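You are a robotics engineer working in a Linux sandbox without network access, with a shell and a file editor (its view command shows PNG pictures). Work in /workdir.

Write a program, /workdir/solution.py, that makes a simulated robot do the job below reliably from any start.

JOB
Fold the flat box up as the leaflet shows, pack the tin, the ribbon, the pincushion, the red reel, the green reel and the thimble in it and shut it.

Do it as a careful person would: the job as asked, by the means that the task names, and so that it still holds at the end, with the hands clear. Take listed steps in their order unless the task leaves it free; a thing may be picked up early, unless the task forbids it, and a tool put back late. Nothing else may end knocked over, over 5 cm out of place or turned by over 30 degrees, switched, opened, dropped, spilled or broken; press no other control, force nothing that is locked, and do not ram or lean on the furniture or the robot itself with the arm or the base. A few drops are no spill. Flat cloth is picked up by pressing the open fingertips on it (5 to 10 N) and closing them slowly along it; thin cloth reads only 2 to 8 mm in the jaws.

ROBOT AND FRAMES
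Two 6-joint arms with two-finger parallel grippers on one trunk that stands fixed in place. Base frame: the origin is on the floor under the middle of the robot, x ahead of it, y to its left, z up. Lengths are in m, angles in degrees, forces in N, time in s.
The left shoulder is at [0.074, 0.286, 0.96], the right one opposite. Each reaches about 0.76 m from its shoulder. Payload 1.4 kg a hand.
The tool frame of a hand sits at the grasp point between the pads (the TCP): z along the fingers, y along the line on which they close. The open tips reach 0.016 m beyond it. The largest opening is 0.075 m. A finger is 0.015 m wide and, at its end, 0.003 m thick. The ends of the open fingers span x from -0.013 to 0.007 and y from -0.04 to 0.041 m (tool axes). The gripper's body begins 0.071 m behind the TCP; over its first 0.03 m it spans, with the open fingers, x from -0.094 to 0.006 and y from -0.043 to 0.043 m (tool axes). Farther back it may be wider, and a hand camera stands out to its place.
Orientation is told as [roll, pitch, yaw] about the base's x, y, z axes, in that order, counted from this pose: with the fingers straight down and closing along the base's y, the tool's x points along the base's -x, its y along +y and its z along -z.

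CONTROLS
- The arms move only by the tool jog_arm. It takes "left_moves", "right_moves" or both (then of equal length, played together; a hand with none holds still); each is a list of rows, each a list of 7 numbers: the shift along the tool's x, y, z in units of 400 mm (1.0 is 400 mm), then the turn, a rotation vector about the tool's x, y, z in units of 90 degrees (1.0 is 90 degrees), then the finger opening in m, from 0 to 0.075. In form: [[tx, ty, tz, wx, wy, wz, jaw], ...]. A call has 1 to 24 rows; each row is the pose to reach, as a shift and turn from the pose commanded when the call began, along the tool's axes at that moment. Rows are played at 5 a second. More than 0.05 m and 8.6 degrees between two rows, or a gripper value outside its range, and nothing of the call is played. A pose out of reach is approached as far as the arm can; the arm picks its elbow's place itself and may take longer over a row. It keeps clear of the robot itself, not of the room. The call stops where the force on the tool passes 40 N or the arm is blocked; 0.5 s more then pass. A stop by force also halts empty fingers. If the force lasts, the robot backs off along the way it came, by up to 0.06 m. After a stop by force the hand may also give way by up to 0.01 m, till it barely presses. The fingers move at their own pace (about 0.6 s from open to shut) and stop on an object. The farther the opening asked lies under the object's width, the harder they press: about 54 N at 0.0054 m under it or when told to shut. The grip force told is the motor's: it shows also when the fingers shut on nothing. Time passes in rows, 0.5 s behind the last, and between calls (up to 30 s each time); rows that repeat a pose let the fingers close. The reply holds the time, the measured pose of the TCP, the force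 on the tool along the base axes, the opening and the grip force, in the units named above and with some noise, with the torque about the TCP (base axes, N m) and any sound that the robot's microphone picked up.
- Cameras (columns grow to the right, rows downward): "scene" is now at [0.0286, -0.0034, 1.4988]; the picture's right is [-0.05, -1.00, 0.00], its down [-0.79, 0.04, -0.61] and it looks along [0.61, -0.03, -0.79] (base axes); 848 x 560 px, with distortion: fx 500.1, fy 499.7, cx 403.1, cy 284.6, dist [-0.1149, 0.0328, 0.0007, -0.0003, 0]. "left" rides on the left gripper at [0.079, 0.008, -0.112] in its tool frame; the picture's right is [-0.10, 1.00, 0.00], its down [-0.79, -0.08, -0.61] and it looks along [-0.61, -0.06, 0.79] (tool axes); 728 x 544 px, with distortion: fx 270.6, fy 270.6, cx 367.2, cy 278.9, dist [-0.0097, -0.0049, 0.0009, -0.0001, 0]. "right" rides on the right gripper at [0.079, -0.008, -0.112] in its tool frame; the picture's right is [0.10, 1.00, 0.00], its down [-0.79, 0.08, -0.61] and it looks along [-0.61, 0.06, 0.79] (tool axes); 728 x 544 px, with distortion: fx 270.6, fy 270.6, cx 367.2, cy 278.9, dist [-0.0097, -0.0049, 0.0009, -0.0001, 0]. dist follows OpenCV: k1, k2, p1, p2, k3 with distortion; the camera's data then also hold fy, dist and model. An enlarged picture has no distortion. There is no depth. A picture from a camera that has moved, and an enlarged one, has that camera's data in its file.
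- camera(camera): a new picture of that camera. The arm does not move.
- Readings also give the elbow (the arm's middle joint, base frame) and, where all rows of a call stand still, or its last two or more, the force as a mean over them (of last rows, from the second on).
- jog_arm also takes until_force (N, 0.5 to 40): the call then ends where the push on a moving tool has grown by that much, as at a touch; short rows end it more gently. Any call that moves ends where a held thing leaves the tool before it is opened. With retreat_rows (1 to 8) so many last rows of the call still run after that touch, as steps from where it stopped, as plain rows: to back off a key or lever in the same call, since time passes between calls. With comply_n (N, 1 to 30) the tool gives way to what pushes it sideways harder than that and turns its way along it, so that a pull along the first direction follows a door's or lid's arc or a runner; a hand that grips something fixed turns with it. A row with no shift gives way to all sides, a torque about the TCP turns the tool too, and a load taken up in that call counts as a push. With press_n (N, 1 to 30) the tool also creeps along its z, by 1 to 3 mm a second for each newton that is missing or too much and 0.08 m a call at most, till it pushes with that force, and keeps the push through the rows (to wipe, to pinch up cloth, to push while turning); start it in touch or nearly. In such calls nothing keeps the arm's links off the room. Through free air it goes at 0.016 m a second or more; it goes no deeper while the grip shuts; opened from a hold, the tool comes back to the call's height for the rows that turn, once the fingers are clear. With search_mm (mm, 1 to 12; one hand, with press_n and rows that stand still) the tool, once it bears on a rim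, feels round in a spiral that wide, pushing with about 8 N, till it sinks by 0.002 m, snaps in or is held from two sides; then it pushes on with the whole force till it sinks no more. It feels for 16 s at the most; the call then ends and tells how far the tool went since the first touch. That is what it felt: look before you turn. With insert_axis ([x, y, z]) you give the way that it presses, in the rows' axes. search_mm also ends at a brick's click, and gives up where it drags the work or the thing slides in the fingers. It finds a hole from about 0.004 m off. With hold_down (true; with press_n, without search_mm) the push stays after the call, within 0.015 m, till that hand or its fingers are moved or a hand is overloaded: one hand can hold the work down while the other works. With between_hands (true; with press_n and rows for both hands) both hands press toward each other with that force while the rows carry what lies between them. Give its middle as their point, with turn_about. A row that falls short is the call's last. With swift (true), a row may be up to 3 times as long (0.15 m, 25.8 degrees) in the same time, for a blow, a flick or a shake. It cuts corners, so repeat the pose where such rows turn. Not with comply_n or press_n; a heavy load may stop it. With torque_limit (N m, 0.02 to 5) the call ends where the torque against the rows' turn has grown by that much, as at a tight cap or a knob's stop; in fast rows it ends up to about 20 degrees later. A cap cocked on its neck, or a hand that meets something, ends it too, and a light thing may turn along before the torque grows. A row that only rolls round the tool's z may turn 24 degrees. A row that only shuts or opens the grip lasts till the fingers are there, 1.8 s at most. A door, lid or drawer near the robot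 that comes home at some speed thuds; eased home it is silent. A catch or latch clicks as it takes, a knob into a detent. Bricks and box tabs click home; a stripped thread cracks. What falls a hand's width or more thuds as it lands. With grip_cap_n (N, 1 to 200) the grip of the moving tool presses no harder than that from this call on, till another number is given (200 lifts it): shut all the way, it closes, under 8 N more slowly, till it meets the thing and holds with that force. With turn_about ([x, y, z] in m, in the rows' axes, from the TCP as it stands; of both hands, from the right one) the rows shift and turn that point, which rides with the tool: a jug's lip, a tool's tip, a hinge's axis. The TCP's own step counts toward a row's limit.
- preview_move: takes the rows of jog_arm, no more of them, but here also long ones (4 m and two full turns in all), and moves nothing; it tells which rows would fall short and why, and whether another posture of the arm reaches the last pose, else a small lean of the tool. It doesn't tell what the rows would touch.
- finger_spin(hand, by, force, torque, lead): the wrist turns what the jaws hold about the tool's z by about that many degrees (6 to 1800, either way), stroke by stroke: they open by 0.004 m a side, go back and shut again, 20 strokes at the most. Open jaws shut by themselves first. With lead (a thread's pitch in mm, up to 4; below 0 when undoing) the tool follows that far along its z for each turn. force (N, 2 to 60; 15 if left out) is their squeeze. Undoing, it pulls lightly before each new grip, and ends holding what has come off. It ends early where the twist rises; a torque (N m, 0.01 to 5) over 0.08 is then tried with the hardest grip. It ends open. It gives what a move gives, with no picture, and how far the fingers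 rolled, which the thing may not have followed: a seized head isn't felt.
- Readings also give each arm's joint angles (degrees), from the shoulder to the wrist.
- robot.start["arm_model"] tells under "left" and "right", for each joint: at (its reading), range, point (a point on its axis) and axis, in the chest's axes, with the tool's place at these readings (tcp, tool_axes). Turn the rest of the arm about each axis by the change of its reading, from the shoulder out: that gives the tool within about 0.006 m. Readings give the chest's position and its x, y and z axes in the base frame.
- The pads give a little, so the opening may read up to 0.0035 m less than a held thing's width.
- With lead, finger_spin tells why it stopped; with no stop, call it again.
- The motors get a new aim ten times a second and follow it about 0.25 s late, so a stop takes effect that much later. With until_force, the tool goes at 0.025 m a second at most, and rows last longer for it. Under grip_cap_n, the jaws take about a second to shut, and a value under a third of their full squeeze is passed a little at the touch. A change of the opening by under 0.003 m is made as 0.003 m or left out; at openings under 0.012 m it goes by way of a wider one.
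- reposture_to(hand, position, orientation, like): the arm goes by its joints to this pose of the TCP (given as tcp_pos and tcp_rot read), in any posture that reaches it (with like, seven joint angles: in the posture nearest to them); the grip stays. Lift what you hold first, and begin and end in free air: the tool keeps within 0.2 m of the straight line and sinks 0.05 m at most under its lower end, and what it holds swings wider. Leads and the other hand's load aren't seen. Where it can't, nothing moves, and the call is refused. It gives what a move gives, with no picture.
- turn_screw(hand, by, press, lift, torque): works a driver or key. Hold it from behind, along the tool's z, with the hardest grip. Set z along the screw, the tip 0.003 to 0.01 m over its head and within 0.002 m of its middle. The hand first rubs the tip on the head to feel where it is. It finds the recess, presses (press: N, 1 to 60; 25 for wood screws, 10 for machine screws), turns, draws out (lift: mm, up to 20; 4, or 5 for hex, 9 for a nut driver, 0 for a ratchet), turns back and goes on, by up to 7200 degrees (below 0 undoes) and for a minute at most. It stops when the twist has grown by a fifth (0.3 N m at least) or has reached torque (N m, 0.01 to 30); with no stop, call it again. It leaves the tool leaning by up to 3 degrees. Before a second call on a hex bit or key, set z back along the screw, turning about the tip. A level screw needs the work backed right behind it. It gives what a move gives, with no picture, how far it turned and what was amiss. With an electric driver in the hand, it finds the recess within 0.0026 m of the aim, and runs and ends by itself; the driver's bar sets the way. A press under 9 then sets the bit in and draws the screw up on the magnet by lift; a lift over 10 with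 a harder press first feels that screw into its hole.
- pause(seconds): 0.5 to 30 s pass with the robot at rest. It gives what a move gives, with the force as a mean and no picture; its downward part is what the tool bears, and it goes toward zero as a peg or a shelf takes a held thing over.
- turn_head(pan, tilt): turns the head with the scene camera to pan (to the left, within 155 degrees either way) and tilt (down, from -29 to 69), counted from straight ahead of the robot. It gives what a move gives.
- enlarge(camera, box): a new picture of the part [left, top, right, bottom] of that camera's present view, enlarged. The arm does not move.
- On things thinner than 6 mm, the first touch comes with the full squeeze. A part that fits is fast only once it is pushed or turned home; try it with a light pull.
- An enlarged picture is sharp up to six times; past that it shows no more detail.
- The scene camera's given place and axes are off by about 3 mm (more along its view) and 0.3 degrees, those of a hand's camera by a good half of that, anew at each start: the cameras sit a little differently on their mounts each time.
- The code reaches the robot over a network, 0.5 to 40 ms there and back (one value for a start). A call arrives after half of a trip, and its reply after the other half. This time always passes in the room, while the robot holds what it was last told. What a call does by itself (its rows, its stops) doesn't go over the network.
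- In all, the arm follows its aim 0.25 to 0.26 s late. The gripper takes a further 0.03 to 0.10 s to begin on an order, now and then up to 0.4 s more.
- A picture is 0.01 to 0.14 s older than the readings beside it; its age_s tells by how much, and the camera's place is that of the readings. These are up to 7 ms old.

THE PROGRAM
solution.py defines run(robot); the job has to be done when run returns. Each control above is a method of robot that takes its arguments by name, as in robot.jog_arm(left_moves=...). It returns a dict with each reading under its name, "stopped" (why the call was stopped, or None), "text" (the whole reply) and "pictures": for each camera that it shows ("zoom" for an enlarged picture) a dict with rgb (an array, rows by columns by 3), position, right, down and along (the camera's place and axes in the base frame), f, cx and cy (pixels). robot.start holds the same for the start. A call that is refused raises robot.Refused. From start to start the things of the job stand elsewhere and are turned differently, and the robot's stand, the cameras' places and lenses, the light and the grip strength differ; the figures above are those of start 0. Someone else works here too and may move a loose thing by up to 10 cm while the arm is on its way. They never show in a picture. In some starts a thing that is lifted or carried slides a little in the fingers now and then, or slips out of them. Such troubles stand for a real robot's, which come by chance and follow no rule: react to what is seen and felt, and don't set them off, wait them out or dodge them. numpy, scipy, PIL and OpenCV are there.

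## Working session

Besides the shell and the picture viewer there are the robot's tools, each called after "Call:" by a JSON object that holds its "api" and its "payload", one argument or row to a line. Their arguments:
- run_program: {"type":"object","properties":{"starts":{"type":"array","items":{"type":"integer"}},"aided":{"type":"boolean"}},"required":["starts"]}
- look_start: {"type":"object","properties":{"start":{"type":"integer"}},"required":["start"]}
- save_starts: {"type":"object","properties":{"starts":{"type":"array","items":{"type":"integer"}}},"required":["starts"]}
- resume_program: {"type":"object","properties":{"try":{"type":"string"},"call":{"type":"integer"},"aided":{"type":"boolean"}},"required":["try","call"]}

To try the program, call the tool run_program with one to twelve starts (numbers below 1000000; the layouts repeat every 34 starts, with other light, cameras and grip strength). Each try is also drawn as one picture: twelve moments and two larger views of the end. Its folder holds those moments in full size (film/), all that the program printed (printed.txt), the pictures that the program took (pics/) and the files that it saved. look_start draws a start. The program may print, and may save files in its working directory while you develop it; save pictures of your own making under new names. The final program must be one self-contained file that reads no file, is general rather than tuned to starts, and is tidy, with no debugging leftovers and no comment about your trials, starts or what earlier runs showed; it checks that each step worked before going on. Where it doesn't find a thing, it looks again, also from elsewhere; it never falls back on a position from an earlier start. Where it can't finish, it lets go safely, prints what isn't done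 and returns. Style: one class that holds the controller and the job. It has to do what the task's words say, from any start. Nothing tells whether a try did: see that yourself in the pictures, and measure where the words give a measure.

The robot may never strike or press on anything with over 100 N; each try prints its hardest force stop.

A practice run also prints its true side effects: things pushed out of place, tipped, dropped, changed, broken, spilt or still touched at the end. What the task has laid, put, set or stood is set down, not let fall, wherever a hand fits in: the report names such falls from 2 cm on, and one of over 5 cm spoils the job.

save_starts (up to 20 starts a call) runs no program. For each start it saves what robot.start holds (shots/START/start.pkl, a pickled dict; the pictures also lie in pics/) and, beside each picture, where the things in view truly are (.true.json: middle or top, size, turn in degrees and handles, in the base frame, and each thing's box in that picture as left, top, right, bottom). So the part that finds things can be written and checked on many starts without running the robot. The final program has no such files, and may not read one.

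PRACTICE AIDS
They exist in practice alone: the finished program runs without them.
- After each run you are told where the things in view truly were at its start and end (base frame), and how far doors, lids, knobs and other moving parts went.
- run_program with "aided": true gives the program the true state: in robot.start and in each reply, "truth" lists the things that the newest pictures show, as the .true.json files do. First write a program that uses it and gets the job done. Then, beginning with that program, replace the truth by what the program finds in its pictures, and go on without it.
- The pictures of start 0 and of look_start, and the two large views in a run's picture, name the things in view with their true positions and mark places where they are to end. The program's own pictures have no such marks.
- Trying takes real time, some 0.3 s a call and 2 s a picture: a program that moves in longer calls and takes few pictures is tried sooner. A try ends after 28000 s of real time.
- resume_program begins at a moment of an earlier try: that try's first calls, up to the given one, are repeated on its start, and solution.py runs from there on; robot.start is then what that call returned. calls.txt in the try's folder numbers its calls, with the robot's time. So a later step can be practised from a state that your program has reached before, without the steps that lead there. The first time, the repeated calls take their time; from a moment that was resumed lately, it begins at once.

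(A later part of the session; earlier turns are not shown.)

```bash
cd /workdir && cat p2_arm.py
```

```text
class BoxPacker:
    """Controller, vision and job. Paths are given in the frame self.box: its origin is on the table
    under the middle of the box's base, x runs along the front wall and y toward the lid."""

    def __init__(self, robot):
        self.robot = robot
        self.state = dict(robot.start)
        self.belief, self.spread = np.zeros(len(DOUBT)), np.diag(DOUBT ** 2)
        self.belief[PLACE] = 420, 160, TABLE, 0
        self.adopt(self.belief)
        self.chain, self.tints, self.sounds = {}, {}, []
        self.places, self.packed, self.latched = {}, set(), False
        self.goal, self.sent, self.jaw = {}, {}, {}
        self.load, self.bias, self.lead, self.strain = {}, {}, {}, {}
        chest = pose(np.multiply(self.state['chest position'], 1000), np.transpose(self.state['chest axes']))
        for hand in HANDS:
            model = robot.start['arm_model'][hand]
            axes = np.array(model['axis'])[MOVING] @ chest[:3, :3].T
            end = Rotation.from_matrix(np.transpose(model['tool_axes'])).as_matrix()
            self.chain[hand] = dict(
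                zero=np.radians(model['at'])[MOVING], limits=np.radians(model['range'])[MOVING].T,
                points=apply(chest, np.array(model['point'])[MOVING] * 1000),
                axes=axes / np.linalg.norm(axes, axis=1)[:, None],
                tip=chest @ pose(np.multiply(model['tcp'], 1000), end) @ TIP)
            self.jaw[hand] = self.width(hand)

    # ---------------------------------------------------------------- readings and kinematics

    def call(self, name, **arguments):
        reply = getattr(self.robot, name)(**arguments)
        self.state.update(reply)
        self.sounds.append(str(reply.get('heard')))
        return reply

    def width(self, hand):
        return self.state[hand + '_grip_width'] * 1000

    def forward(self, hand, joints):
        """The fingertip pose and its Jacobian at these joint angles."""
        chain, frame, points, axes = self.chain[hand], np.eye(4), [], []
        for point, axis, angle in zip(chain['points'], chain['axes'], joints - chain['zero']):
            points.append(apply(frame, point))
            axes.append(frame[:3, :3] @ axis)
            step = rotation(axis * angle)
            frame = frame @ pose(point - step @ point, step)
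        frame = frame @ chain['tip']
        return frame, np.vstack([np.cross(axes, frame[:3, 3] - points).T, np.transpose(axes)])

    def solve(self, hand, target, joints, offset=None, firm=200):
        """The readings nearest to joints that put the fingertips at target (base frame), within
        the joints' ranges, and the miss that remains; firm is the mm that a radian counts for."""
        offset = self.offset[hand] if offset is None else offset
        low, high = self.chain[hand]['limits'] + np.radians([[2, 2, 10, 1, 5, 2], [-2, -2, -5, -1, -5, -2]])
        weights = np.array([1, 1, 1, firm, firm, firm])
        joints = np.clip(joints, low, high)
        for _ in range(40):
            frame, jacobian = self.forward(hand, joints + offset)
            miss = weights * np.r_[target[:3, 3] - frame[:3, 3], rotation_vector(target[:3, :3] @ frame[:3, :3].T)]
            jacobian = jacobian * weights[:, None]
            for _ in range(2):
                step = np.linalg.solve(jacobian.T @ jacobian + 10 * np.eye(6), jacobian.T @ miss)
                jacobian[:, ((joints <= low) & (step < 0)) | ((joints >= high) & (step > 0))] = 0
            if np.abs(step).max() < 2e-5:
                break
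            joints = np.clip(joints + step * min(1, 0.4 / np.abs(step).max()), low, high)
        return joints, np.abs(miss).max()

    def posture(self, hand, target, firm=200):
        """As solve, from a plain elbow-up posture whose roll suits the target."""
        chain = self.chain[hand]
        away = target[:3, 3] - 200 * target[:3, 2] - chain['points'][0]
        heading = np.arctan2(away[1], away[0])
        joints = np.r_[heading * np.sign(chain['axes'][0][2]), np.radians([35, 85, 50, 90, 0])]
        camera = self.forward(hand, joints)[0][:3, :3].T @ target[:3, 0]
        joints[5] = -np.arctan2(camera[1], camera[0]) * np.sign(-chain['axes'][5] @ chain['tip'][:3, 2])
        return self.solve(hand, target, joints, firm=firm)

    def reaches(self, hand, *targets):
        return all(self.posture(hand, self.box @ target)[1] < 0.5 for target in targets)

    def joints(self, hand):
        """The joint readings, sharpened by the finer reading of the tool's pose."""
        axes = Rotation.from_euler('xyz', self.state[hand + '_tcp_rot'], degrees=True).as_matrix() @ DOWN
        read = pose(np.multiply(self.state[hand + '_tcp_pos'], 1000), axes) @ TIP
        joints = np.radians(self.state[hand + '_joint angles'])[MOVING]
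        frame, jacobian = self.forward(hand, joints)
        miss = np.r_[read[:3, 3] - frame[:3, 3], rotation_vector(axes @ frame[:3, :3].T)]
        weights = np.array([1, 1, 1, 200, 200, 200])
        jacobian = jacobian * weights[:, None]
        return joints + np.linalg.solve(jacobian.T @ jacobian + 1e3 * np.eye(6), jacobian.T @ (miss * weights))

    def where(self, hand):
        """The measured fingertip pose."""
        return inverse(self.box) @ self.forward(hand, self.joints(hand) + self.offset[hand])[0]

    def aim(self, hand):
        """The fingertip pose last asked for."""
        return inverse(self.box) @ self.forward(hand, self.goal[hand] + self.offset[hand])[0]

    def compliance(self, hand, direction):
        """How far the fingertips give for each newton along a direction."""
        levers = self.forward(hand, self.goal[hand])[1][:3].T @ self.box[:3, :3] @ direction
        return levers @ (levers / STIFFNESS)

    # ---------------------------------------------------------------- motion

    def restate(self, hand):
        """States the last command anew as an absolute pose, as rows only count from the one before."""
        angles = Rotation.from_matrix(self.sent[hand][:3, :3] @ DOWN).as_euler('xyz', degrees=True)
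        self.call('reposture_to', hand=hand, position=(self.sent[hand][:3, 3] / 1000).tolist(),
                  orientation=angles.tolist(), like=self.state[hand + '_joint angles'])

    def relax(self, hand):
        """Makes the command equal to where the arm stands."""
        self.goal[hand] = np.radians(self.state[hand + '_joint angles'])[MOVING]
        self.sent[hand] = self.forward(hand, self.goal[hand])[0] @ inverse(TIP)
        for store in (self.load, self.bias, self.lead, self.strain):
            store[hand] = np.zeros(6)
        self.restate(hand)

    def commands(self, hand, joints, load):
        """The tool pose to send so that the soft joints come to rest at joints while exerting load."""
        strain = self.forward(hand, joints)[1].T @ load / STIFFNESS + self.bias[hand]
        strain *= min(1, MOST_STRAIN / max(np.abs(strain).max(), 1e-9))
        change = 10 * (joints - self.goal[hand]) + strain - self.strain[hand]
        self.lead[hand] = np.clip(self.lead[hand] + np.clip(change, -0.025, 0.025), -FRICTION, FRICTION)
        self.goal[hand], self.strain[hand], self.load[hand] = joints, strain, load
        low, high = self.chain[hand]['limits'] + np.radians([[0.5, 0.5, 4, 0.3, 1, 0.5], [-0.5, -0.5, -1, -0.3, -1, -0.5]])
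        return self.forward(hand, np.clip(joints + strain + self.lead[hand], low, high))[0] @ inverse(TIP)

    def play(self, plans, **options):
        """Plays, for one hand or both, rows of (joints, opening, load in the base frame)."""
        rows = {hand: [] for hand in plans}
        last = {hand: self.sent[hand] for hand in plans}
        for i in range(max(map(len, plans.values()))):
            now = {hand: plan[min(i, len(plan) - 1)] for hand, plan in plans.items()}
            targets = {hand: self.commands(hand, joints, load) for hand, (joints, _, load) in now.items()}
            count = max(stages(last[hand], targets[hand], 48, 8.3) for hand in plans)
            for hand in plans:
                self.jaw[hand] = float(np.clip(now[hand][1], 0, OPEN))
                rows[hand] += [(blend(last[hand], targets[hand], (k + 1) / count), self.jaw[hand]) for k in range(count)]
            last = targets
        for first in range(0, len(rows[hand]), 24):
            moves = {}
            for hand in plans:
                part = rows[hand][first:first + 24]
                steps = [inverse(self.sent[hand]) @ target for target, _ in part]
                moves[hand + '_moves'] = [
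                    np.r_[step[:3, 3] / 400, rotation_vector(step[:3, :3]) / (np.pi / 2), jaw / 1000].tolist()
                    for step, (_, jaw) in zip(steps, part)]
                self.sent[hand] = part[-1][0]
            preview = self.call('preview_move', **moves)['text']
            stopped = preview if 'fall short' in preview else self.call('jog_arm', **moves, **options)['stopped']
            if stopped:
                for hand in plans:
                    self.relax(hand)
                raise (Slipped if 'left the tool' in stopped else Failed)(f'the arm was stopped: {stopped}')

    def plan(self, hand, keys, pace=16):
        """Rows along straight lines through the keys."""
        joints, jaw, load = self.goal[hand], self.jaw[hand], self.load[hand]
        start, rows = self.box @ self.aim(hand), []
        for target, next_jaw, next_load, least in keys:
            target = self.box @ target
            next_jaw = jaw if next_jaw is None else next_jaw
            next_load = (next_load.reshape(2, 3) @ self.box[:3, :3].T).ravel()
            count = max(least, stages(start, target, pace, pace / 4))
            for share in np.linspace(0, 1, count + 1)[1:]:
                joints, miss = self.solve(hand, blend(start, target, share), joints)
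                if miss > 8:
                    raise Failed(f'the {hand} hand cannot reach {target[:3, 3].round()}')
                rows.append((joints, jaw + share * (next_jaw - jaw), load + share * (next_load - load)))
            start, jaw, load = target, next_jaw, next_load
        return rows

    def move(self, hand, *keys, pace=16, rest=1, **options):
        rows = self.plan(hand, keys, pace)
        self.play({hand: rows + rows[-1:] * rest}, **options)

    def together(self, left, right, rest=2):
        """Moves both hands through their keys, which lie so close that each takes the rows it asks for."""
        plans = {hand: self.plan(hand, keys, 48) for hand, keys in zip(HANDS, (left, right))}
        self.play({hand: rows + rows[-1:] * rest for hand, rows in plans.items()})

    def correct(self, hand, gain=0.8):
        """Adds what the arm lags behind its aim to the commands that follow."""
        most = np.radians([3, 4, 4, 12, 12, 8])
        self.bias[hand] = np.clip(self.bias[hand] + gain * (self.goal[hand] - self.joints(hand)), -most, most)

    def settle(self, hand, tolerance=1.5):
        """Brings the fingertips, in free air, to their aim."""
        for _ in range(3):
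            if np.linalg.norm((self.where(hand) - self.aim(hand))[:3, 3]) < tolerance:
                return
            self.correct(hand, 1)
            self.play({hand: [(self.goal[hand], self.jaw[hand], self.load[hand])] * 3})

    def track(self, hand, keys, stride=3, **options):
        """Moves through the keys against a load that is only roughly known."""
        for first in range(0, len(keys), stride):
            self.move(hand, *keys[first:first + stride], **options)
            self.correct(hand)

    def grip(self, hand, jaw, cap=200):
        """Sets the opening with the hand at rest and tells the width that results."""
        self.play({hand: [(self.goal[hand], jaw, self.load[hand])] * 3}, grip_cap_n=cap)
        return self.width(hand)

    def unload(self, hand):
        """Eases off all force."""
        bias, load = self.bias[hand], self.load[hand]
        if bias.any() or load.any():
            jacobian = self.forward(hand, self.goal[hand])[1]
            self.load[hand] = load + np.linalg.lstsq(jacobian.T, bias * STIFFNESS, rcond=1e-5)[0]
            self.bias[hand] = np.zeros(6)
            self.move(hand, key(self.aim(hand), rows=3), rest=0)

    def over(self, target, z):
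        """The pose that much higher, and clear of the mounting plate."""
        return inverse(self.box) @ off_mount(self.box @ shift(z=z) @ target)

    def rise(self, hand, z):
        self.move(hand, *[key(self.over(self.aim(hand), z * share)) for share in (0.3, 0.65, 1)])

    def travel(self, hand, target, jaw=None, height=110, glance=False):
        """Goes up to the height, over, and down to the target, if need be after a glance at the box."""
        if glance:
            above = [self.over(target, z) for z in np.linspace(max(0, height - 25 - target[2, 3]), 0, 4)]
            self.travel(hand, above[0], jaw, height)
            self.glance(hand)
            return self.move(hand, *map(key, above[1:-1]), key(target), pace=26, rest=2)
        self.unload(hand)
        start, target = self.box @ self.aim(hand), self.box @ target
        final, miss = self.posture(hand, target)
        if miss > 8:
            raise Failed(f'the {hand} hand cannot reach {target[:3, 3].round()}')
        ceiling = max(self.box[2, 3] + height, min(start[2, 3], target[2, 3]))
        columns = []
        for frame, joints in ((start, self.goal[hand]), (target, final)):
            rise = max(0, ceiling - frame[2, 3])
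            columns.append([joints])
            for z in np.linspace(0, rise, int(np.ceil(rise / 25)) + 1)[1:]:
                columns[-1].append(self.solve(hand, off_mount(shift(z=z) @ frame), columns[-1][-1], firm=30)[0])
        first, last = columns[0][-1], columns[1][-1]
        ends = [self.forward(hand, joints + self.offset[hand])[0] for joints in (first, last)]
        count = max(stages(*ends, 36, 360), int(np.degrees(np.abs(last - first).max()) / 6) + 1)
        over = []
        for share in np.linspace(0, 1, count + 1)[1:-1]:
            joints = first + share * (last - first)
            frame = self.forward(hand, joints + self.offset[hand])[0]
            frame[2, 3] = ends[0][2, 3] + share * (ends[1][2, 3] - ends[0][2, 3])
            over.append(self.solve(hand, off_mount(frame), joints, firm=30)[0])
        jaw = self.jaw[hand] if jaw is None else jaw
        rows = [(joints, self.jaw[hand], np.zeros(6)) for joints in columns[0]]
        rows += [(joints, jaw, np.zeros(6)) for joints in over + columns[1][:0:-1]]
        if len(columns[1]) > 1:
            self.play({hand: rows + rows[-1:]})
            self.verify(hand)
            rows = []
        self.play({hand: rows + [(final, jaw, np.zeros(6))] * 3})

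    def verify(self, hand):
        """Makes sure that a hand in free air is about where it was sent."""
        for _ in range(2):
            if np.linalg.norm((self.where(hand) - self.aim(hand))[:3, 3]) < 16:
                return
            self.restate(hand)
        raise Failed(f'the {hand} hand fell short')

    def park(self, hand, height=110):
        self.travel(hand, inverse(self.box) @ PARK[hand], height=height)
```

```bash
cd /workdir && cat p3_see.py
```

```text
    # ---------------------------------------------------------------- seeing the box

    def adopt(self, belief):
        self.belief = belief
        self.offset = {hand: np.radians(belief[OFFSETS[hand]]) for hand in HANDS}
        self.box = shift(*belief[PLACE][:3]) @ turn(Z, belief[PLACE][3])
        self.angles = dict(zip(CREASES, belief[ANGLES]))

    def suppose(self, index, value, doubt):
        """Puts a new guess in the place of an estimate."""
        self.belief[index] = value
        self.spread[index] = self.spread[:, index] = 0
        self.spread[index, index] = doubt ** 2
        self.adopt(self.belief)

    def view(self, camera, picture):
        read = pose(np.multiply(picture['position'], 1000),
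                    Rotation.from_matrix(np.c_[picture['right'], picture['down'], picture['along']]).as_matrix())
        view = SimpleNamespace(camera=camera, wobble=np.zeros(6), rgb=picture['rgb'],
                               lens=np.array(picture.get('dist', np.zeros(5))),
                               focal=np.array([picture['f'], picture.get('fy', picture['f'])]),
                               centre=np.array([picture['cx'], picture['cy']]))
        view.joints = self.joints(camera) if camera in HANDS else None
        view.carrier = self.forward(camera, view.joints)[0] if camera in HANDS else pose(read[:3, 3])
        view.mount = inverse(view.carrier) @ read
        if camera not in self.tints:
            self.tints[camera] = table_tint(view.rgb)
        view.tint, view.evidence, view.contrast = colours(view.rgb, self.tints[camera])
        if camera in HANDS:
            for corners in hand_hulls(self.width(camera)):
                outline = cv2.convexHull(pixels(view, apply(inverse(view.mount), corners)).astype(np.int32))
                cv2.fillConvexPoly(view.evidence, outline, 0)
        return view

    def look(self, camera):
        return self.view(camera, self.call('camera', camera=camera)['pictures'][camera])

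    def close_up(self, corner, opposite):
        """An enlarged picture of the space between two points of the base frame."""
        points = np.array(np.meshgrid(*zip(corner, opposite))).reshape(3, -1).T
        at = self.seen_at(self.overview, points)
        box = np.clip([at.min(0), at.max(0)], 0, self.overview.rgb.shape[1::-1]).ravel()
        return self.view(SCENE, self.call('enlarge', camera=SCENE, box=box.tolist())['pictures']['zoom'])

    def eye(self, view):
        """The camera's true pose in the base frame, the pose of what carries it, and that one's Jacobian."""
        carrier, jacobian = view.carrier, None
        if view.camera in HANDS:
            carrier, jacobian = self.forward(view.camera, view.joints + self.offset[view.camera])
        return carrier @ small(view.wobble) @ view.mount @ small(self.belief[MOUNTS[view.camera]]), carrier, jacobian

    def panels(self, **angles):
        return {name: self.box @ frame for name, frame in folded({**self.angles, **angles}).items()}

    def seen_at(self, view, points):
        """Where points of the base frame lie in the picture."""
        return pixels(view, apply(inverse(self.eye(view)[0]), points))

    def search(self, view, reach, turns):
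        """Finds the box within reach and these turns of where it was, by its shape as seen on the table."""
        eye, step, half = self.eye(view)[0][:3, 3], 3, 110
        seen = sample(view.evidence, self.seen_at(view, apply(self.box, grid(ZERO, half * step + reach, step))))
        shape = covered(self.panels(), eye, apply(self.box, grid(ZERO, half * step, step)).reshape(-1, 3) - eye)
        shape = shape.reshape(2 * half + 1, -1).astype(np.float32)
        found = []
        for angle in turns:
            turned = cv2.warpAffine(shape, cv2.getRotationMatrix2D((half, half), -float(angle), 1), shape.shape)
            _, score, _, corner = cv2.minMaxLoc(cv2.matchTemplate(seen, turned, cv2.TM_CCORR))
            found.append((score / shape.sum(), angle, np.subtract(corner, reach // step) * step))
        score, angle, offset = max(found, key=lambda entry: entry[0])
        if score < 0.2:
            raise Failed('the box is not in the picture')
        yaw = (self.belief[PLACE][3] + angle + 180) % 360 - 180
        self.belief[PLACE] = *apply(self.box, np.r_[offset, 0]), yaw
        self.adopt(self.belief)

    def scan(self, views, name, angles):
        """Tries a crease at these angles and takes the one that explains the pictures best."""
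        scores, moving = np.zeros(len(angles)), carried(name)
        trials = [self.panels(**{name: angle}) for angle in angles]
        for view in views:
            eye = self.eye(view)[0]
            rows, columns = 3 * np.array(np.nonzero(view.evidence[::3, ::3]))
            flat = cv2.undistortPoints(((np.c_[columns, rows] - view.centre) / view.focal)[:, None], np.eye(3), view.lens)
            rays = np.c_[flat[:, 0], np.ones(len(rows))] @ eye[:3, :3].T
            swept = pixels(view, np.vstack([apply(inverse(eye) @ frames[other], SLABS[other][0])
                                            for frames in trials for other in moving]))
            near = np.all((np.c_[columns, rows] > swept.min(0)) & (np.c_[columns, rows] < swept.max(0)), axis=1)
            near[near] = ~covered({other: frame for other, frame in trials[0].items() if other not in moving},
                                  eye[:3, 3], rays[near])
            rays, evidence = rays[near], view.evidence[rows[near], columns[near]]
            scores += [evidence[covered({other: frames[other] for other in moving}, eye[:3, 3], rays)].sum()
                       for frames in trials]
        best = angles[np.argmax(scores - 0.15 * np.abs(angles - self.angles[name]))]
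        self.suppose(ANGLES.start + CREASES.index(name), best, 10)

    def edges(self, view, span):
        """How far the box's outline against the table lies from where it is expected, at many points, and
        how that changes with the estimates and with the picture's wobble."""
        eye, carrier, jacobian = self.eye(view)
        frames, origin = self.panels(), eye[:3, 3]
        points = np.vstack([apply(frames[name], SLABS[name][0]) for name in PANELS])
        normals = np.cross(np.vstack([SLABS[name][1] @ frames[name][:3, :3].T for name in PANELS]), points - origin)
        normals /= np.linalg.norm(normals, axis=1)[:, None]
        ahead, behind = [covered(frames, origin, points + side * normals - origin) for side in (0.3, -0.3)]
        normals[ahead] *= -1
        keep = (ahead != behind) & ~covered(frames, origin, points + 5 * normals - origin)
        points, normals, owners = points[keep], normals[keep], OWNERS[keep]
        steps = np.arange(-span - 3, span + 3.1, 0.5)
        size = np.linalg.norm(points - origin, axis=1) / view.focal[0]
        at = pixels(view, apply(inverse(eye), points[:, None] + (size[:, None] * steps)[..., None] * normals[:, None]))
        contrast, evidence = sample(view.contrast, at), sample(view.evidence, at)
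        strength = (contrast[:, 4:-8] - contrast[:, 8:-4]) * np.exp(-0.5 * (steps[6:-6] / span) ** 2 * (span > 5))
        strength *= (np.maximum(evidence[:, :-12], evidence[:, 3:-9]) > 0.5) & (evidence[:, 12:] < -0.5)
        keep = strength.max(1) > 0
        misses = (steps[6:-6][strength.argmax(1)] * size)[keep]
        points, normals, owners = points[keep], normals[keep], owners[keep]

        def levers(frame):
            return np.c_[normals @ frame[:3, :3], np.radians(np.cross(points - frame[:3, 3], normals) @ frame[:3, :3])]
        rows = np.zeros((len(points), len(self.belief)))
        rows[:, MOUNTS[view.camera]] = -levers(eye)
        if view.camera in HANDS:
            rows[:, OFFSETS[view.camera]] = -levers(pose(carrier[:3, 3])) @ np.vstack([np.radians(jacobian[:3]), jacobian[3:]])
        rows[:, PLACE] = levers(pose(self.box[:3, 3]))[:, [0, 1, 2, 5]]
        for index, name in enumerate(CREASES, ANGLES.start):
            _, point, out, _ = PANELS[name]
            lever = levers(frames[name] @ shift(*point + Z * CARD / 2))[:, 3:] @ np.cross(out, Z)
            rows[:, index] = lever * np.isin(owners, carried(name))
        view.debug = at[:, len(steps) // 2], keep, misses  # DEV
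        return misses, rows, -levers(carrier)

    def fit(self, views, spans=(24, 14, 8, 4, 4)):
        """Updates all estimates from the pictures. Tells how many points of the outline agree with each."""
        count = len(self.belief)
        known = block_diag(np.linalg.inv(self.spread), np.diag(np.tile(WOBBLE, len(views)) ** -2))
        first, moved = self.belief.copy(), np.zeros(len(known))
        for view in views:
            view.wobble = np.zeros(6)
        for span in spans:
            misses, rows, wobbles = zip(*[self.edges(view, span) for view in views])
            rows, all_misses = np.c_[np.vstack(rows), block_diag(*wobbles)], np.concatenate(misses)
            step = np.zeros(len(known))
            for width in np.geomspace(span, span / 5, 8):
                weighted = rows.T * (0.7 / (1 + ((all_misses - rows @ step) / width) ** 2) ** 2 * (4 / span) ** 2)
                information = known + weighted @ rows
                step = np.linalg.solve(information, weighted @ all_misses - known @ moved)
            moved += step
            self.adopt(first + moved[:count])
            for view, wobble in zip(views, moved[count:].reshape(-1, 6)):
                view.wobble = wobble
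        self.spread = np.linalg.inv(information)[:count, :count]
        return [int((np.abs(miss) < 1.5).sum()) for miss in misses]

    def conflicts(self, view):
        """At how many points the picture shows the table where card should be."""
        points = np.vstack([apply(frame, interior(name)) for name, frame in self.panels().items()])
        return int((sample(view.evidence, self.seen_at(view, points)[None]) < -0.8).sum())

    def loosen(self, length, degrees):
        """Allows for the box having shifted and its creases having moved."""
        self.spread[PLACE, PLACE] += np.diag([length, length, 0, length / 3]) ** 2
        self.spread[ANGLES, ANGLES] += np.diag([degrees if angle > 5 else degrees / 4 for angle in self.angles.values()]) ** 2

    def survey(self, hands, ranges):
        """Measures where the box is and how its creases stand, from the head and these hands; the named
        creases may lie anywhere in their ranges."""
        middle = apply(self.box, (0, 50, 0))
        views = [self.close_up(middle - (250, 330, 0), middle + (250, 330, 60))] + [self.look(hand) for hand in hands]
        self.search(views[0], 120, np.arange(-33, 34, 3))
        self.loosen(10, 4)
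        for name, (low, high) in ranges.items():
            self.scan(views, name, np.arange(low, high, 3))
        if sum(self.fit(views)) < 60:
            raise Failed('the box does not look as it should')
        return views

    def glance(self, hand):
        """Checks and refines the box's place from a hand that is about to touch it."""
        view = self.look(hand)
        if self.conflicts(view) > 20:
            raise Failed('the box is not where it was')
        self.loosen(2, 1)
        self.fit([view], (8, 4, 4))

    # ---------------------------------------------------------------- seeing the table and the things

    def measure_table(self):
        """Finds the table's free top, its near edge and the foot of the leaflet's stand."""
        self.cells = grid(np.array([500, 100, TABLE]), 450, 5)
        eye = self.eye(self.overview)[0][:3, 3]
        top = sample(self.overview.evidence, self.seen_at(self.overview, self.cells)) < -0.5
        top |= covered(self.panels(), eye, self.cells.reshape(-1, 3) - eye).reshape(top.shape)
        top = cv2.morphologyEx(np.pad(top, 12).astype(np.uint8), cv2.MORPH_CLOSE, np.ones((17, 17)))[12:-12, 12:-12]
        x, y = self.cells[0, :, 0], self.cells[:, 0, 1]
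        self.edge = np.percentile(x[top[(y > -80) & (y < 400)].argmax(1)], 80) + 8
        beyond = (top[(y > 60) & (y < 480)] == 0) & (x > self.edge + 200) | (x == x[-1])
        self.leaflet = np.percentile(x[beyond.argmax(1)], 3)
        self.room = cv2.distanceTransform(top * (x > self.edge).astype(np.uint8), cv2.DIST_L2, 5) * 5

    def space(self, points):
        """How far points of the base frame are from the rim of the table's free top."""
        column, row = np.clip(np.rint((points - self.cells[0, 0])[..., :2] / 5), 0, len(self.room) - 1).astype(int).T
        return self.room[row, column]

    def spot(self, view, name, centre, reach):
        """Where the thing stands within reach of centre, or None."""
        item, step = THINGS[name], 1.5
        points = grid(np.r_[centre[:2], self.box[2, 3] + item.middle], reach + 50, step)
        at = self.seen_at(view, points)
        tint, light = sample(view.tint, at), sample(view.rgb, at).max(2)
        ground = sample(view.evidence, at) < -0.5
        own = np.all((tint > item.tints[0]) & (tint < item.tints[1]), axis=2) & (light > 20)
        if name == 'thimble':
            own &= light > 0.45 * np.median(light[ground] if ground.any() else light)
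        own = cv2.morphologyEx(own.astype(np.uint8), cv2.MORPH_OPEN, np.ones((3, 3)))
        _, labels, stats, _ = cv2.connectedComponentsWithStats(cv2.morphologyEx(own, cv2.MORPH_CLOSE, np.ones((3, 3))))
        found = []
        for label in np.flatnonzero(stats[1:, cv2.CC_STAT_AREA] * step ** 2 > item.shown ** 2) + 1:
            hull = cv2.convexHull(cv2.findNonZero((labels == label).astype(np.uint8)))
            moments = cv2.moments(hull)
            place = points[0, 0] + np.array([moments['m10'], moments['m01'], 0]) * step / moments['m00']
            slant = unit(place - self.eye(view)[0][:3, 3])
            expected = item.shown * (np.pi * item.shown - 4 * (item.height - item.middle) * np.hypot(*slant[:2]) / slant[2])
            filled = cv2.fillConvexPoly(np.zeros_like(own), hull, 1)
            around = cv2.dilate(filled, np.ones((15, 15))) > cv2.dilate(filled, np.ones((7, 7)))
            size = filled.sum() * step ** 2 / expected
            score = min(size, 1 / size) * min(1, 1.3 * own[filled > 0].mean())
            if name == 'thimble':
                score *= ground[around].mean() * min(1, 0.5 * filled.sum() / cv2.minEnclosingCircle(hull)[1] ** 2)
            if score > 0.25 and np.abs(place - centre)[:2].max() < reach and self.space(place) > 0:
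                found.append((score, place - Z * item.middle))
        return max(found, key=lambda entry: entry[0])[1] if found else None
```

```bash
cd /workdir && sed -n 1,250p p4_job.py
```

```text
    # ---------------------------------------------------------------- trying and checking

    def let_go(self):
        """Frees both hands from whatever they touch, backing out along the fingers."""
        for hand in HANDS:
            try:
                self.unload(hand)
                if self.jaw[hand] < self.width(hand) - 1:
                    self.grip(hand, self.width(hand) + 16)
                if self.aim(hand)[2, 3] < 100:
                    self.move(hand, key(self.aim(hand) @ shift(z=-45)))
            except Failed as trouble:
                print(f'letting go: {trouble}')

    def inspect(self, ranges=None):
        """Steps back with both hands and surveys the box."""
        for hand in HANDS:
            self.unload(hand)
        middle = shift(*np.clip(self.box[:3, 3], (350, 60, 0), (460, 240, 999)))
        for hand in HANDS:
            self.travel(hand, inverse(self.box) @ middle @ WATCH[hand], OPEN)
        self.survey(HANDS, ranges or {})

    def attempt(self, task, done, action, check, tries=5):
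        """Repeats an action, which is told the number of the try, until the check shows the task done."""
        for count in range(tries):
            if done():
                return
            for part in (lambda: action(count), check):
                try:
                    part()
                except Failed as trouble:
                    print(f'{task}: {trouble}')
                    self.let_go()
        if not done():
            raise Failed(f'{task} did not work')

    def get_bearings(self):
        """Finds the blank and the table, and from views of the blank how far the arms are off their readings."""
        for hand in HANDS:
            self.relax(hand)
        self.call('turn_head', pan=6, tilt=60)
        for hand in HANDS:
            self.park(hand)
        for _ in range(3):
            self.overview = self.look(SCENE)
            self.search(self.overview, 270, np.arange(-180, 180, 4))
            self.survey((), {})
            views = []
            for hand in HANDS:
                for target in GAUGE[hand]:
                    self.travel(hand, inverse(self.box) @ target, OPEN)
                    views.append(self.look(hand))
                self.park(hand)
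            if self.conflicts(self.look(SCENE)) < 6:
                for index, view in enumerate(views):
                    self.fit([view], (48, 36, 24, 14, 8, 4, 4)[2 * bool(index % len(GAUGE[LEFT])):])
                self.measure_table()
                return self.choose_places()
        raise Failed('the blank does not lie still')

    def choose_places(self):
        """Where the box is to lie: its x for work on its far and near sides and for the rest, and its y for
        work on the tray and on the lid."""
        self.middle = max(390, self.edge + 95)
        self.far, self.near = min(self.middle, self.leaflet - 185), max(self.middle, self.edge + 122)
        self.tray_y, self.lid_y = np.array([226, 100]) - (self.middle - 390) * np.array([0.6, 1])

    # ---------------------------------------------------------------- handling card

    def hold(self, x, y, force, heading, least, roll):
        """Presses the card on the table with the shut right fingers, which point toward the heading."""
        for lean in range(least, 56, 5):
            target = slanted((x, y, CARD), heading, lean, roll)
            target = shift(z=bulge(target[:3, :3], -Z)) @ target
            if self.reaches(RIGHT, shift(*level(heading) * 15) @ target):
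                break
        self.travel(RIGHT, shift(z=14) @ target, 0, glance=True)
        self.settle(RIGHT, 3)
        self.move(RIGHT, key(target, rows=3), key(target, force=-Z * force, rows=4))

    def pinch(self, hand, target, jaw=50, thick=CARD):
        """Takes a standing panel by its faces from above."""
        self.travel(hand, target, jaw, 85, glance=True)
        self.settle(hand, 2.5)
        width = self.grip(hand, 0)
        if not thick - 2.5 < width < thick + 3.5:
            raise Failed(f'the {hand} hand holds {width:.1f} mm instead of the card')

    def release(self, hand, jaw=30):
        """Lets go of a standing panel."""
        self.unload(hand)
        self.grip(hand, jaw)
        self.rise(hand, 45)

    def lift_edge(self, crease, out, width, push, lean, camera=Y):
        """Raises a panel from the table: one left finger presses on its edge and takes it up by friction."""
        def at(angle, inward, down=0, clear=ZERO, rows=1):
            along, normal = swung(out, angle)
            tip = crease + (Z - normal) * CARD / 2 + along * width - Z * ramp(angle, 28, 0, 48, 8, 72, 16)
            force = normal * ramp(angle, 0, 0, 10, 2.5, 30, 2) - out * inward - Z * down
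            return one_finger(tip + clear, out, lean, 50, force, 0, rows, camera)
        self.travel(LEFT, *at(0, 0, clear=8 * out + 12 * Z)[:2], glance=True)
        self.settle(LEFT)
        pressing = self.load[RIGHT][2] * Z
        self.move(RIGHT, key(self.aim(RIGHT), force=pressing + push / 3 * out, rows=2), rest=0)
        self.move(LEFT, at(0, 0, 10, 5 * out, 4), at(0, 0, 5, 5 * out), at(0, 6.5, 5, rows=4), at(0, 6.5, 12, rows=3))
        self.move(LEFT, at(0, push, rows=3), *[at(angle, push * ramp(angle, 44, 1, 66, 0.4))
                                               for angle in (3, 7, 12, 18, 24, 30, 36, 42, 48, 54, 60, 66)])
        self.show('lift')  # DEV
        self.move(LEFT, at(50, 0, clear=10 * out + 5 * Z, rows=5))

    def tip_up(self, hand, holder, sign, degrees):
        """Tips what the hand has pinched over one side of the base, where the holder keeps a panel flat."""
        arc = [key(turn(Y, sign * angle, sign * SIDE * X) @ self.aim(hand)) for angle in np.linspace(0, degrees, 10)]
        self.move(hand, *arc, rest=12)
        self.show('tipped', hand)  # DEV
        self.move(hand, *arc[:-4:-1], rest=0)
        self.move(holder, key(self.aim(holder), rows=3), key(self.over(shift(x=20 * sign) @ self.aim(holder), 25)), rest=0)
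        self.move(hand, *arc[-4::-1], rest=2)
        self.release(hand)

    def overfold(self, crease, out, width, last, hard=0, tilt=25, camera=Y):
        """Pushes a partly raised panel far past upright, so that it springs back to about upright.
        The force follows what the crease asks for; hard is added near the end."""
        def at(angle, force=0, clear=ZERO):
            along, normal = swung(out, angle)
            depth = ramp(angle, 15, 11, 35, 17, 60, 20, 90, 17, 120, 14) * (Z if angle < 90 else along)
            tip = crease + (Z - normal) * CARD / 2 + along * width - depth + Z * 7 * sin(tilt)
            push = normal * force * ramp(angle, 15, 0.3, 70, 1) - out * (force > 0) * ramp(angle, 40, 4, 70, 0)
            return one_finger(tip + clear, out, ramp(angle, 70, 7, 110, 0), ramp(angle, 84, 50, 120, 30), push, tilt, 1, camera)
        self.travel(LEFT, *at(15, 0, 10 * out + 6 * Z)[:2], glance=True)
        self.settle(LEFT, 2.5)
        force, angle = 2.7, min(95, last - 15)
        self.move(LEFT, at(15, 0, 4 * out), at(15), *[at(a, force) for a in np.linspace(15, angle, 17)])
        steps = ((112, 0.4), (128, 0.4), (142, 0.4 + hard / 2)) if last > 142 else ()
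        for goal, more in (*steps, (last, 0.5 + hard / 2), (last, 0), (last, 0)):
            normal = swung(out, angle)[1]
            lag = (self.aim(LEFT) - self.where(LEFT))[:3, 3] @ normal
            force = np.clip(force + more + 0.7 * lag / self.compliance(LEFT, normal), 1, 16)
            self.move(LEFT, *[at(a, force) for a in np.linspace(angle, goal, 4)[1:]], rest=2)
            angle = goal
        self.call('pause', seconds=2)
        self.show('over')  # DEV
        self.unload(LEFT)
        self.move(LEFT, *[at(a) for a in np.linspace(last, last * 0.6 - 18, 7)])

    def raise_panel(self, name, start, finish, last, least, wanted):
        """Starts a crease and folds it until it rests at the least angle or more."""
        def action(count):
            nonlocal last
            if self.angles[name] < 9:
                return start(count)
            if self.angles[name] > least - 25:
                last = min(170, last + (wanted - self.angles[name]) / 0.8)
            finish(last)
        self.attempt(f'folding the {name}', lambda: self.angles[name] >= least, action,
                     lambda: self.inspect({name: (0, 125), **{ear: (-54, 10) for ear in carried(name)[1:]}}), 9)

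    # ---------------------------------------------------------------- moving the box

    def assume(self, place):
        """Takes the box to have arrived at this pose."""
        self.belief[PLACE] = *place[:2, 3], self.box[2, 3], np.degrees(np.arctan2(place[1, 0], place[0, 0]))
        self.adopt(self.belief)

    def press_points(self, motions):
        """Where on the flat card the hands can press all through these motions; only the left one if need be."""
        flat = {name: frame for name, frame in self.panels().items() if frame[2, 2] > cos(5)}
        points = apply(self.box, grid(np.array([0, 50, CARD]), 240, 10).reshape(-1, 3))
        slid = apply(inverse(motions[len(motions) * 3 // 4]) @ motions[-1], points)
        above = self.box[:3, 3] + 1e5 * Z
        points = points[np.all([covered(flat, above, where + 14 * level(heading) - above)
                                for where in (points, slid) for heading in range(0, 360, 60)], axis=0)]
        paths = np.array([apply(motion, points) for motion in motions])
        margins = [np.minimum(paths[..., 0] - max(310, self.edge + 20),
                              reach - np.linalg.norm((paths - self.chain[hand]['points'][0])[..., :2], axis=2)).min(0)
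                   for hand, reach in ((LEFT, 520), (RIGHT, 600))]
        apart = (paths[:, :, None, 1] - paths[:, None, :, 1]).min(0) - 190
        both = np.minimum(np.minimum.outer(*margins), apart / 3)
        if both.max() > 0:
            return points[list(np.unravel_index(both.argmax(), both.shape))]
        middle = np.linalg.norm(points - apply(self.box, 50 * Y), axis=1)
        return points[[(np.minimum(margins[0], 0) * 9 - middle).argmax()]]

    def drag(self, goal):
        """Presses on the flat blank and slides it toward the goal. The card follows the fingers only in part."""
        start, end = self.box @ shift(y=50), goal @ shift(y=50)
        end = blend(start, end, 1 / stages(start, end, 170, 52))
        for reached in [blend(start, end, share) for share in (1, 0.7, 0.45)] + [pose(end[:3, 3], start[:3, :3])]:
            count = max(4, stages(start, reached, 9, 3))
            motions = [blend(start, reached, share) @ inverse(start) for share in np.linspace(0, 1.25, count + 1)]
            points = self.press_points(motions)
            if len(points) == 2:
                break
        plans = {}
        for hand, point, heading in zip(HANDS, points, (-35, 30)):
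            path = apply(inverse(self.box), [apply(motion, point) for motion in motions])
            heading, lean = heading - self.belief[PLACE][3], 28
            while lean < 50 and not self.reaches(hand, *[slanted(tip, heading, lean) for tip in path[[0, count // 2, -1]]]):
                lean, heading = lean + 3, heading + 5 * (hand == RIGHT)
            first = slanted(bulge(slanted(ZERO, 0, lean)[:3, :3], -Z) * Z, heading, lean)
            self.travel(hand, shift(*path[0] + 14 * Z) @ first, 0)
            self.settle(hand, 3)
            self.move(hand, key(shift(*path[0]) @ first, rows=3), key(shift(*path[0]) @ first, force=-9 * Z, rows=3))
            pulls = np.diff(path, axis=0)
            plans[hand] = self.plan(hand, [key(shift(*tip) @ first, force=4 * pull / max(1, np.linalg.norm(pull)) - 9 * Z)
                                           for tip, pull in zip(path[1:], pulls)], 48)
        self.play({hand: rows + rows[-1:] * 2 for hand, rows in plans.items()})
        self.show('dragged', None)  # DEV
        self.assume(reached @ shift(y=-50))

    def side_grip(self):
        """The pose that holds the far side wall."""
        return slanted(SIDE * X + swung(X, self.angles['far side'])[0] * 30 + 20 * Y, -90, 28)

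    def carry(self, hand, goal):
        """Takes the pinched box to the goal, just clear of the table."""
        grip, motion = self.aim(hand), inverse(self.box) @ goal
        self.move(hand, key(shift(z=4) @ grip), key(shift(z=4) @ motion @ grip), key(motion @ grip))
        self.assume(goal)
        self.release(hand)

    def bring(self, x, y):
        """Brings the box to this place, square to the robot."""
        goal = shift(x, y, self.box[2, 3])

        def action(count):
            if self.angles['far side'] < 60:
                self.drag(goal)
            elif self.angles['front'] < 60:
                self.pinch(LEFT, self.side_grip())
                self.carry(LEFT, goal)
            else:
                self.pinch(RIGHT, slanted((-20, -63, 28), 0, 38), 40, 9.8)
                self.carry(RIGHT, goal)
        self.attempt('placing the box', lambda: np.all(np.abs(self.belief[PLACE] - (x, y, TABLE, 0)) < (14, 17, 99, 6)),
                     action, self.inspect, 9)

    # ---------------------------------------------------------------- the side walls and their ears

    def fold_side(self, sign):
        def hold():
            self.hold(*((-30, -45, 21, 88, 40, -70) if sign > 0 else (22, -45, 22, 92, 45, 50)))

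        def start(count):
            self.bring(x, self.tray_y)
            if sign < 0 and count % 3 < 2:
                self.hold(-113, -35, 16, 92, 45, 58)
```

```bash
cd /workdir && sed -n 250,470p p4_job.py
```

```text
                self.hold(-113, -35, 16, 92, 45, 58)
                self.pinch(LEFT, self.side_grip())
                self.tip_up(LEFT, RIGHT, sign, 47 + 2 * count)
            else:
                hold()
                along, lean = LIFTS[count % len(LIFTS)]
                self.lift_edge(np.array([sign * SIDE, along, 0]), sign * X, WALL, 7.5 + sign, lean)

        def finish(last):
            self.bring(x, self.tray_y)
            hold()
            self.overfold(np.array([sign * SIDE, 28, 0]), sign * X, WALL, last, hard=5)
        name, x = ('far side', self.far) if sign > 0 else ('near side', self.near)
        self.raise_panel(name, start, finish, 149 + sign, 78, 90)

    def fold_ear(self, across, lengthwise, last=157):
        """Takes an ear from above and turns it until it lies almost against its side wall."""
        side = 'far' if across > 0 else 'near'
        name = side + (' back ear' if lengthwise > 0 else ' front ear')
        hinge, axis = np.array([across * SIDE, lengthwise * EAR, 0]), across * lengthwise * Z
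        grip = tool(hinge + lengthwise * 45 * Y + 32 * Z, -Z, lengthwise * across * Y)

        def turned(angle, twist=0):
            return key(turn(axis, angle, hinge) @ grip, moment=axis * twist)

        def action(count):
            self.bring(self.middle, self.tray_y)
            self.hold(10, -165, 17, 75, 51, 85)
            first = max(4, self.angles[name])
            tip = apply(folded(self.angles)[name], hinge + (across * 32, lengthwise * 45, CARD / 2))
            self.pinch(LEFT, pose(np.r_[tip[:2], 32], turned(first)[0][:3, :3]), 60)
            self.move(LEFT, *[turned(angle, 50 + 1.4 * angle) for angle in np.linspace(first + 4, last - 16, 18)], pace=32)
            self.correct(LEFT)
            self.move(LEFT, *[turned(angle, 50 + 1.4 * angle) for angle in (last - 10, last - 5, last)], rest=12)
            self.show('ear')  # DEV
            held = self.width(LEFT) > 0.5
            self.unload(LEFT)
            self.move(LEFT, *[turned(angle) for angle in np.linspace(last, 88, 10)], pace=32)
            self.release(LEFT, 26)
            self.suppose(ANGLES.start + CREASES.index(name), 90 if held else 45, 5)
        self.attempt(f'folding the {name}', lambda: self.angles[name] > 70, action, lambda: self.inspect({name: (-45, 100)}))

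    # ---------------------------------------------------------------- the front wall

    def roll_front(self):
        """The left hand lifts the box by an ear to let the right one under the front wall, and then holds it down.
        The right fingers raise the wall, roll the inner wall over and end astride both."""
        def at(y, z, lean, jaw, forward=0, upward=0, rows=1):
            hand = turn(X, lean) @ turn(Y, ramp(lean, 0, -28, 30, 0)) @ tool(ZERO, -Z, -X)
            tip, force = np.array([-45, y, z]), forward * Y + upward * Z
            middle = tip - hand[:3, 1] * jaw / 2
            return key(shift(*middle) @ hand, jaw, force, np.cross(tip - middle, force), rows)
        ear = np.array([-48, EAR, 20])
        grip = slanted(ear, 0, 6)
        self.pinch(LEFT, grip, 44)
        self.travel(RIGHT, at(-200, 12, 47, 0)[0], 0)
        self.move(LEFT, key(shift(z=22) @ turn(X, -5, ear) @ grip, rows=5))
        self.move(RIGHT, at(-150, 12, 47, 0), at(-146, 46, 47, 0))
        self.move(LEFT, key(grip, rows=5), key(grip, force=-14 * Z, rows=3))
        self.track(RIGHT, [at(-136, 54, 47, 0, 1, 2), at(-123, 63, 47, 0, 2, 2), at(-108, 73, 45, 10, 2, 1.5),
                           at(-91, 82, 42, 25, 3, 1), at(-74, 87, 38, 45, 3)], 5)
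        self.show('up', RIGHT)  # DEV
        self.track(RIGHT, [at(-58, 89, 36, 58, 4, -1), at(-44, 85, 35, 64, 4, -3), at(-33, 76, 35, 64, 3, -4),
                           at(-28, 66, 35, 64, 2, -5)], 2)
        self.show('over', RIGHT)  # DEV
        self.release(LEFT)
        self.move(LEFT, key(shift(x=40, y=140, z=110) @ self.aim(LEFT)))
        try:
            self.track(RIGHT, [at(-26, 52, 20, 62, 1, -6), at(-25, 40, 12, 56, 0, -6), at(-27, 28, 5, 50, 0, -5),
                               at(-34, 19, 0, 50, 0, -3)], 2)
        except Slipped:
            pass
        self.show('down', RIGHT)  # DEV
        self.unload(RIGHT)

    def latch_front(self):
        """Squeezes the two walls together and pushes them down until the tabs click."""
        grip = self.aim(RIGHT)
        for _ in range(4):
            self.sounds.clear()
            for cap in (200, 12):
                self.grip(RIGHT, 0, cap)
                self.move(RIGHT, key(shift(z=-8) @ grip, force=-22 * Z, rows=5), rest=3)
                self.show('squeezed', RIGHT)  # DEV
                self.move(RIGHT, key(grip, rows=4))
                if any('click' in sound for sound in self.sounds):
                    self.latched = True
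                    return self.release(RIGHT, 34)
                self.grip(RIGHT, 20)
        raise Failed('the tabs did not click')

    def fold_front(self):
        def action(count):
            self.bring(self.middle, self.tray_y)
            self.roll_front()
            for name in ('front', 'top', 'inner'):
                self.suppose(ANGLES.start + CREASES.index(name), 90, 3)
            self.latch_front()

        def check():
            self.inspect({} if self.latched else {'front': (0, 100), 'top': (0, 100), 'inner': (0, 110)})
        self.attempt('folding the front wall', lambda: self.latched, action, check, 3)

    # ---------------------------------------------------------------- the lid

    def fold_wing(self, sign):
        def start(count):
            self.bring(max(x, self.middle), self.lid_y)
            spot = slanted((sign * 108, 195, CARD), -90, 0)
            self.travel(LEFT, shift(z=12) @ spot, 0, glance=True)
            self.settle(LEFT, 3)
            self.pinch(RIGHT, slanted((-35, -63, 33), 0, 50) if sign > 0 else slanted((15, -63, 26), 0, 15), 40, 9.8)
            self.move(LEFT, key(spot, rows=3), key(spot, force=-14 * Z, rows=4))
            self.tip_up(RIGHT, LEFT, sign, 43.5 - 3.5 * sign + 2 * min(count, 2))

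        def finish(last):
            self.bring(x, self.lid_y)
            self.hold(*((-40, 160, 21, 73, 46, -30) if sign > 0 else (26, 137, 22, 62, 40, 60)))
            self.overfold(np.array([sign * WING, 203, 0]), sign * X, 45.6, last)
        name, x = ('far wing', self.far) if sign > 0 else ('near wing', self.near)
        self.raise_panel(name, start, finish, 157, 90, 98)

    def fold_flap(self):
        def hold():
            self.bring(self.middle, self.lid_y)
            self.hold(-33, 155, 23, 70, 46, -30)

        def start(count):
            hold()
            along, lean = LIFTS[count % len(LIFTS)]
            self.lift_edge(np.array([along, FLAP, 0]), Y, 44.6, 8, lean, -X)

        def finish(last):
            hold()
            self.overfold(np.array([8, FLAP, 0]), Y, 44.6, last, 0, 0, -X)
        self.raise_panel('flap', start, finish, 121, 56, 66)

    def fold_back(self):
        """The right hand tips the tray to let the left one under the lid, and then holds it down."""
        def action(count):
            self.bring(self.middle, self.lid_y)
            grip = slanted((-10, -63, 22), 0, 15)
            self.pinch(RIGHT, grip, 44, 9.8)
            self.travel(LEFT, nudge(300, 22, 47)[0], 0)
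            self.settle(LEFT, 3)
            self.move(RIGHT, key(turn(X, 12, -68 * Y) @ grip, rows=5))
            self.move(LEFT, nudge(218, 24, 47), nudge(212, 50, 47))
            self.move(RIGHT, key(grip, rows=4), key(grip, force=-12 * Z, moment=-250 * X, rows=3))
            arc = []
            for angle in range(22, 93, 5):
                along, normal = swung(Y, angle)
                tip = BACK * Y + along * ramp(angle, 16, 153, 45, 150, 72, 100, 90, 46) - normal * 4
                arc.append(nudge(tip[1], tip[2], 47, normal * ramp(angle, 20, 1, 72, 2.5, 90, 6)))
            self.move(LEFT, *arc, rest=8)
            self.show('back', RIGHT)  # DEV
            self.move(LEFT, nudge(100, 60, 47), nudge(140, 80, 47), nudge(215, 80, 47), nudge(290, 110, 47))
            self.release(RIGHT, 40)
            self.suppose(ANGLES.start + CREASES.index('back'), 50, 10)
        self.attempt('folding the back wall', lambda: self.angles['back'] > 38, action,
                     lambda: self.inspect({'back': (0, 80)}), 4)

    def tuck_lid(self, tuck):
        """One left finger brings the lid over and the other backs the box up. The right fingers first hold
        the front wall down, then bend the flap in."""
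        hinge, jaw, rest = np.array([0, BACK, WALL + 1]), 73, self.angles['flap']

        def on_lid(angle, force=2.2, backing=0, clear=0):
            along, normal = swung(Y, angle)
            upper = hinge + along * ramp(angle, 90, 72, 130, 60, 150, 58, 169, 52) - normal * (2.5 + clear)
            lean = min(49, np.degrees(np.arccos(np.clip((BACK + 3.5 + clear - upper[1]) / jaw, 0, 1))))
            half = (Y * cos(lean) - Z * sin(lean)) * jaw / 2
            return key(shift(*upper + half - 12 * X) @ nudge(0, 0, lean)[0], jaw, normal * force - Y * backing,
                       np.cross(half, -normal * force - Y * backing))

        def on_flap(angle, bend, clear=0):
            along, normal = swung(Y, angle + bend)
            tip = hinge + swung(Y, angle)[0] * (FLAP - LID) + along * 30 - normal * (3.5 + clear)
            return key(shift(*tip + 10 * X) @ nudge(0, 0, -48)[0], 0, normal * max(0, bend - rest) * 0.11)

        def both(path):
            self.together([on_lid(angle, ramp(bend, 66, 2.2, 86, 1.2, 106, 2.6), 0.085 * (bend - rest)) for angle, bend in path],
                          [on_flap(angle, bend) for angle, bend in path])
        self.travel(RIGHT, nudge(-58, 70, -50)[0], 0, glance=True)
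        self.settle(RIGHT)
        self.move(RIGHT, nudge(-58, 57, -50, rows=2), nudge(-58, 57, -50, -10 * Z + 2 * Y, rows=4))
        self.travel(LEFT, shift(y=120, z=-10) @ on_lid(72)[0], jaw)
        self.move(LEFT, key(shift(y=50) @ on_lid(72)[0]), *[on_lid(angle) for angle in np.linspace(72, 141, 13)])
        self.move(RIGHT, nudge(-64, 66, -50, rows=4), nudge(-108, 90, -50), nudge(-98, 135, -48), on_flap(141, rest, 18))
        self.settle(RIGHT, 2.5)
        self.show('half', RIGHT)  # DEV
        self.move(RIGHT, on_flap(141, rest, 8))
        both(np.linspace((141, rest), (146, 82), 8))
        both(np.linspace((146, 82), (153, tuck), 8))
        self.show('bent', RIGHT)  # DEV
        both(np.linspace((153, tuck), (167, tuck), 10))
        self.show('in', RIGHT)  # DEV
        self.together([on_lid(168, 3.5)[:3] + (5,)], [nudge(-78, 66, -48, rows=5)])
        self.move(RIGHT, nudge(-105, 105, -40))
        self.show('let go', RIGHT)  # DEV
        self.move(RIGHT, nudge(-44, 100, -35), nudge(-44, 80, -35, -2 * Z, 3), nudge(-48, 56, -35, -5 * Z, 6), rest=5)
        self.show('pressed', RIGHT)  # DEV
        self.move(LEFT, key(shift(y=12, z=8) @ self.aim(LEFT), rows=4), key(shift(y=70, z=80) @ self.aim(LEFT)))
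        self.unload(RIGHT)
        self.move(RIGHT, key(shift(z=15) @ self.aim(RIGHT), rows=4), key(shift(y=-60, z=60) @ self.aim(RIGHT)))
        for name in ('back', 'lid', 'flap'):
            self.suppose(ANGLES.start + CREASES.index(name), 90, 5)

    def shut(self):
        def action(count):
            self.bring(self.middle, self.lid_y)
            self.tuck_lid(95 + 5 * count)
        self.attempt('shutting the lid', lambda: self.angles['back'] + self.angles['lid'] > 174, action,
                     lambda: self.inspect({'lid': (0, 100), 'back': (30, 100), 'flap': (30, 110)}), 4)
```

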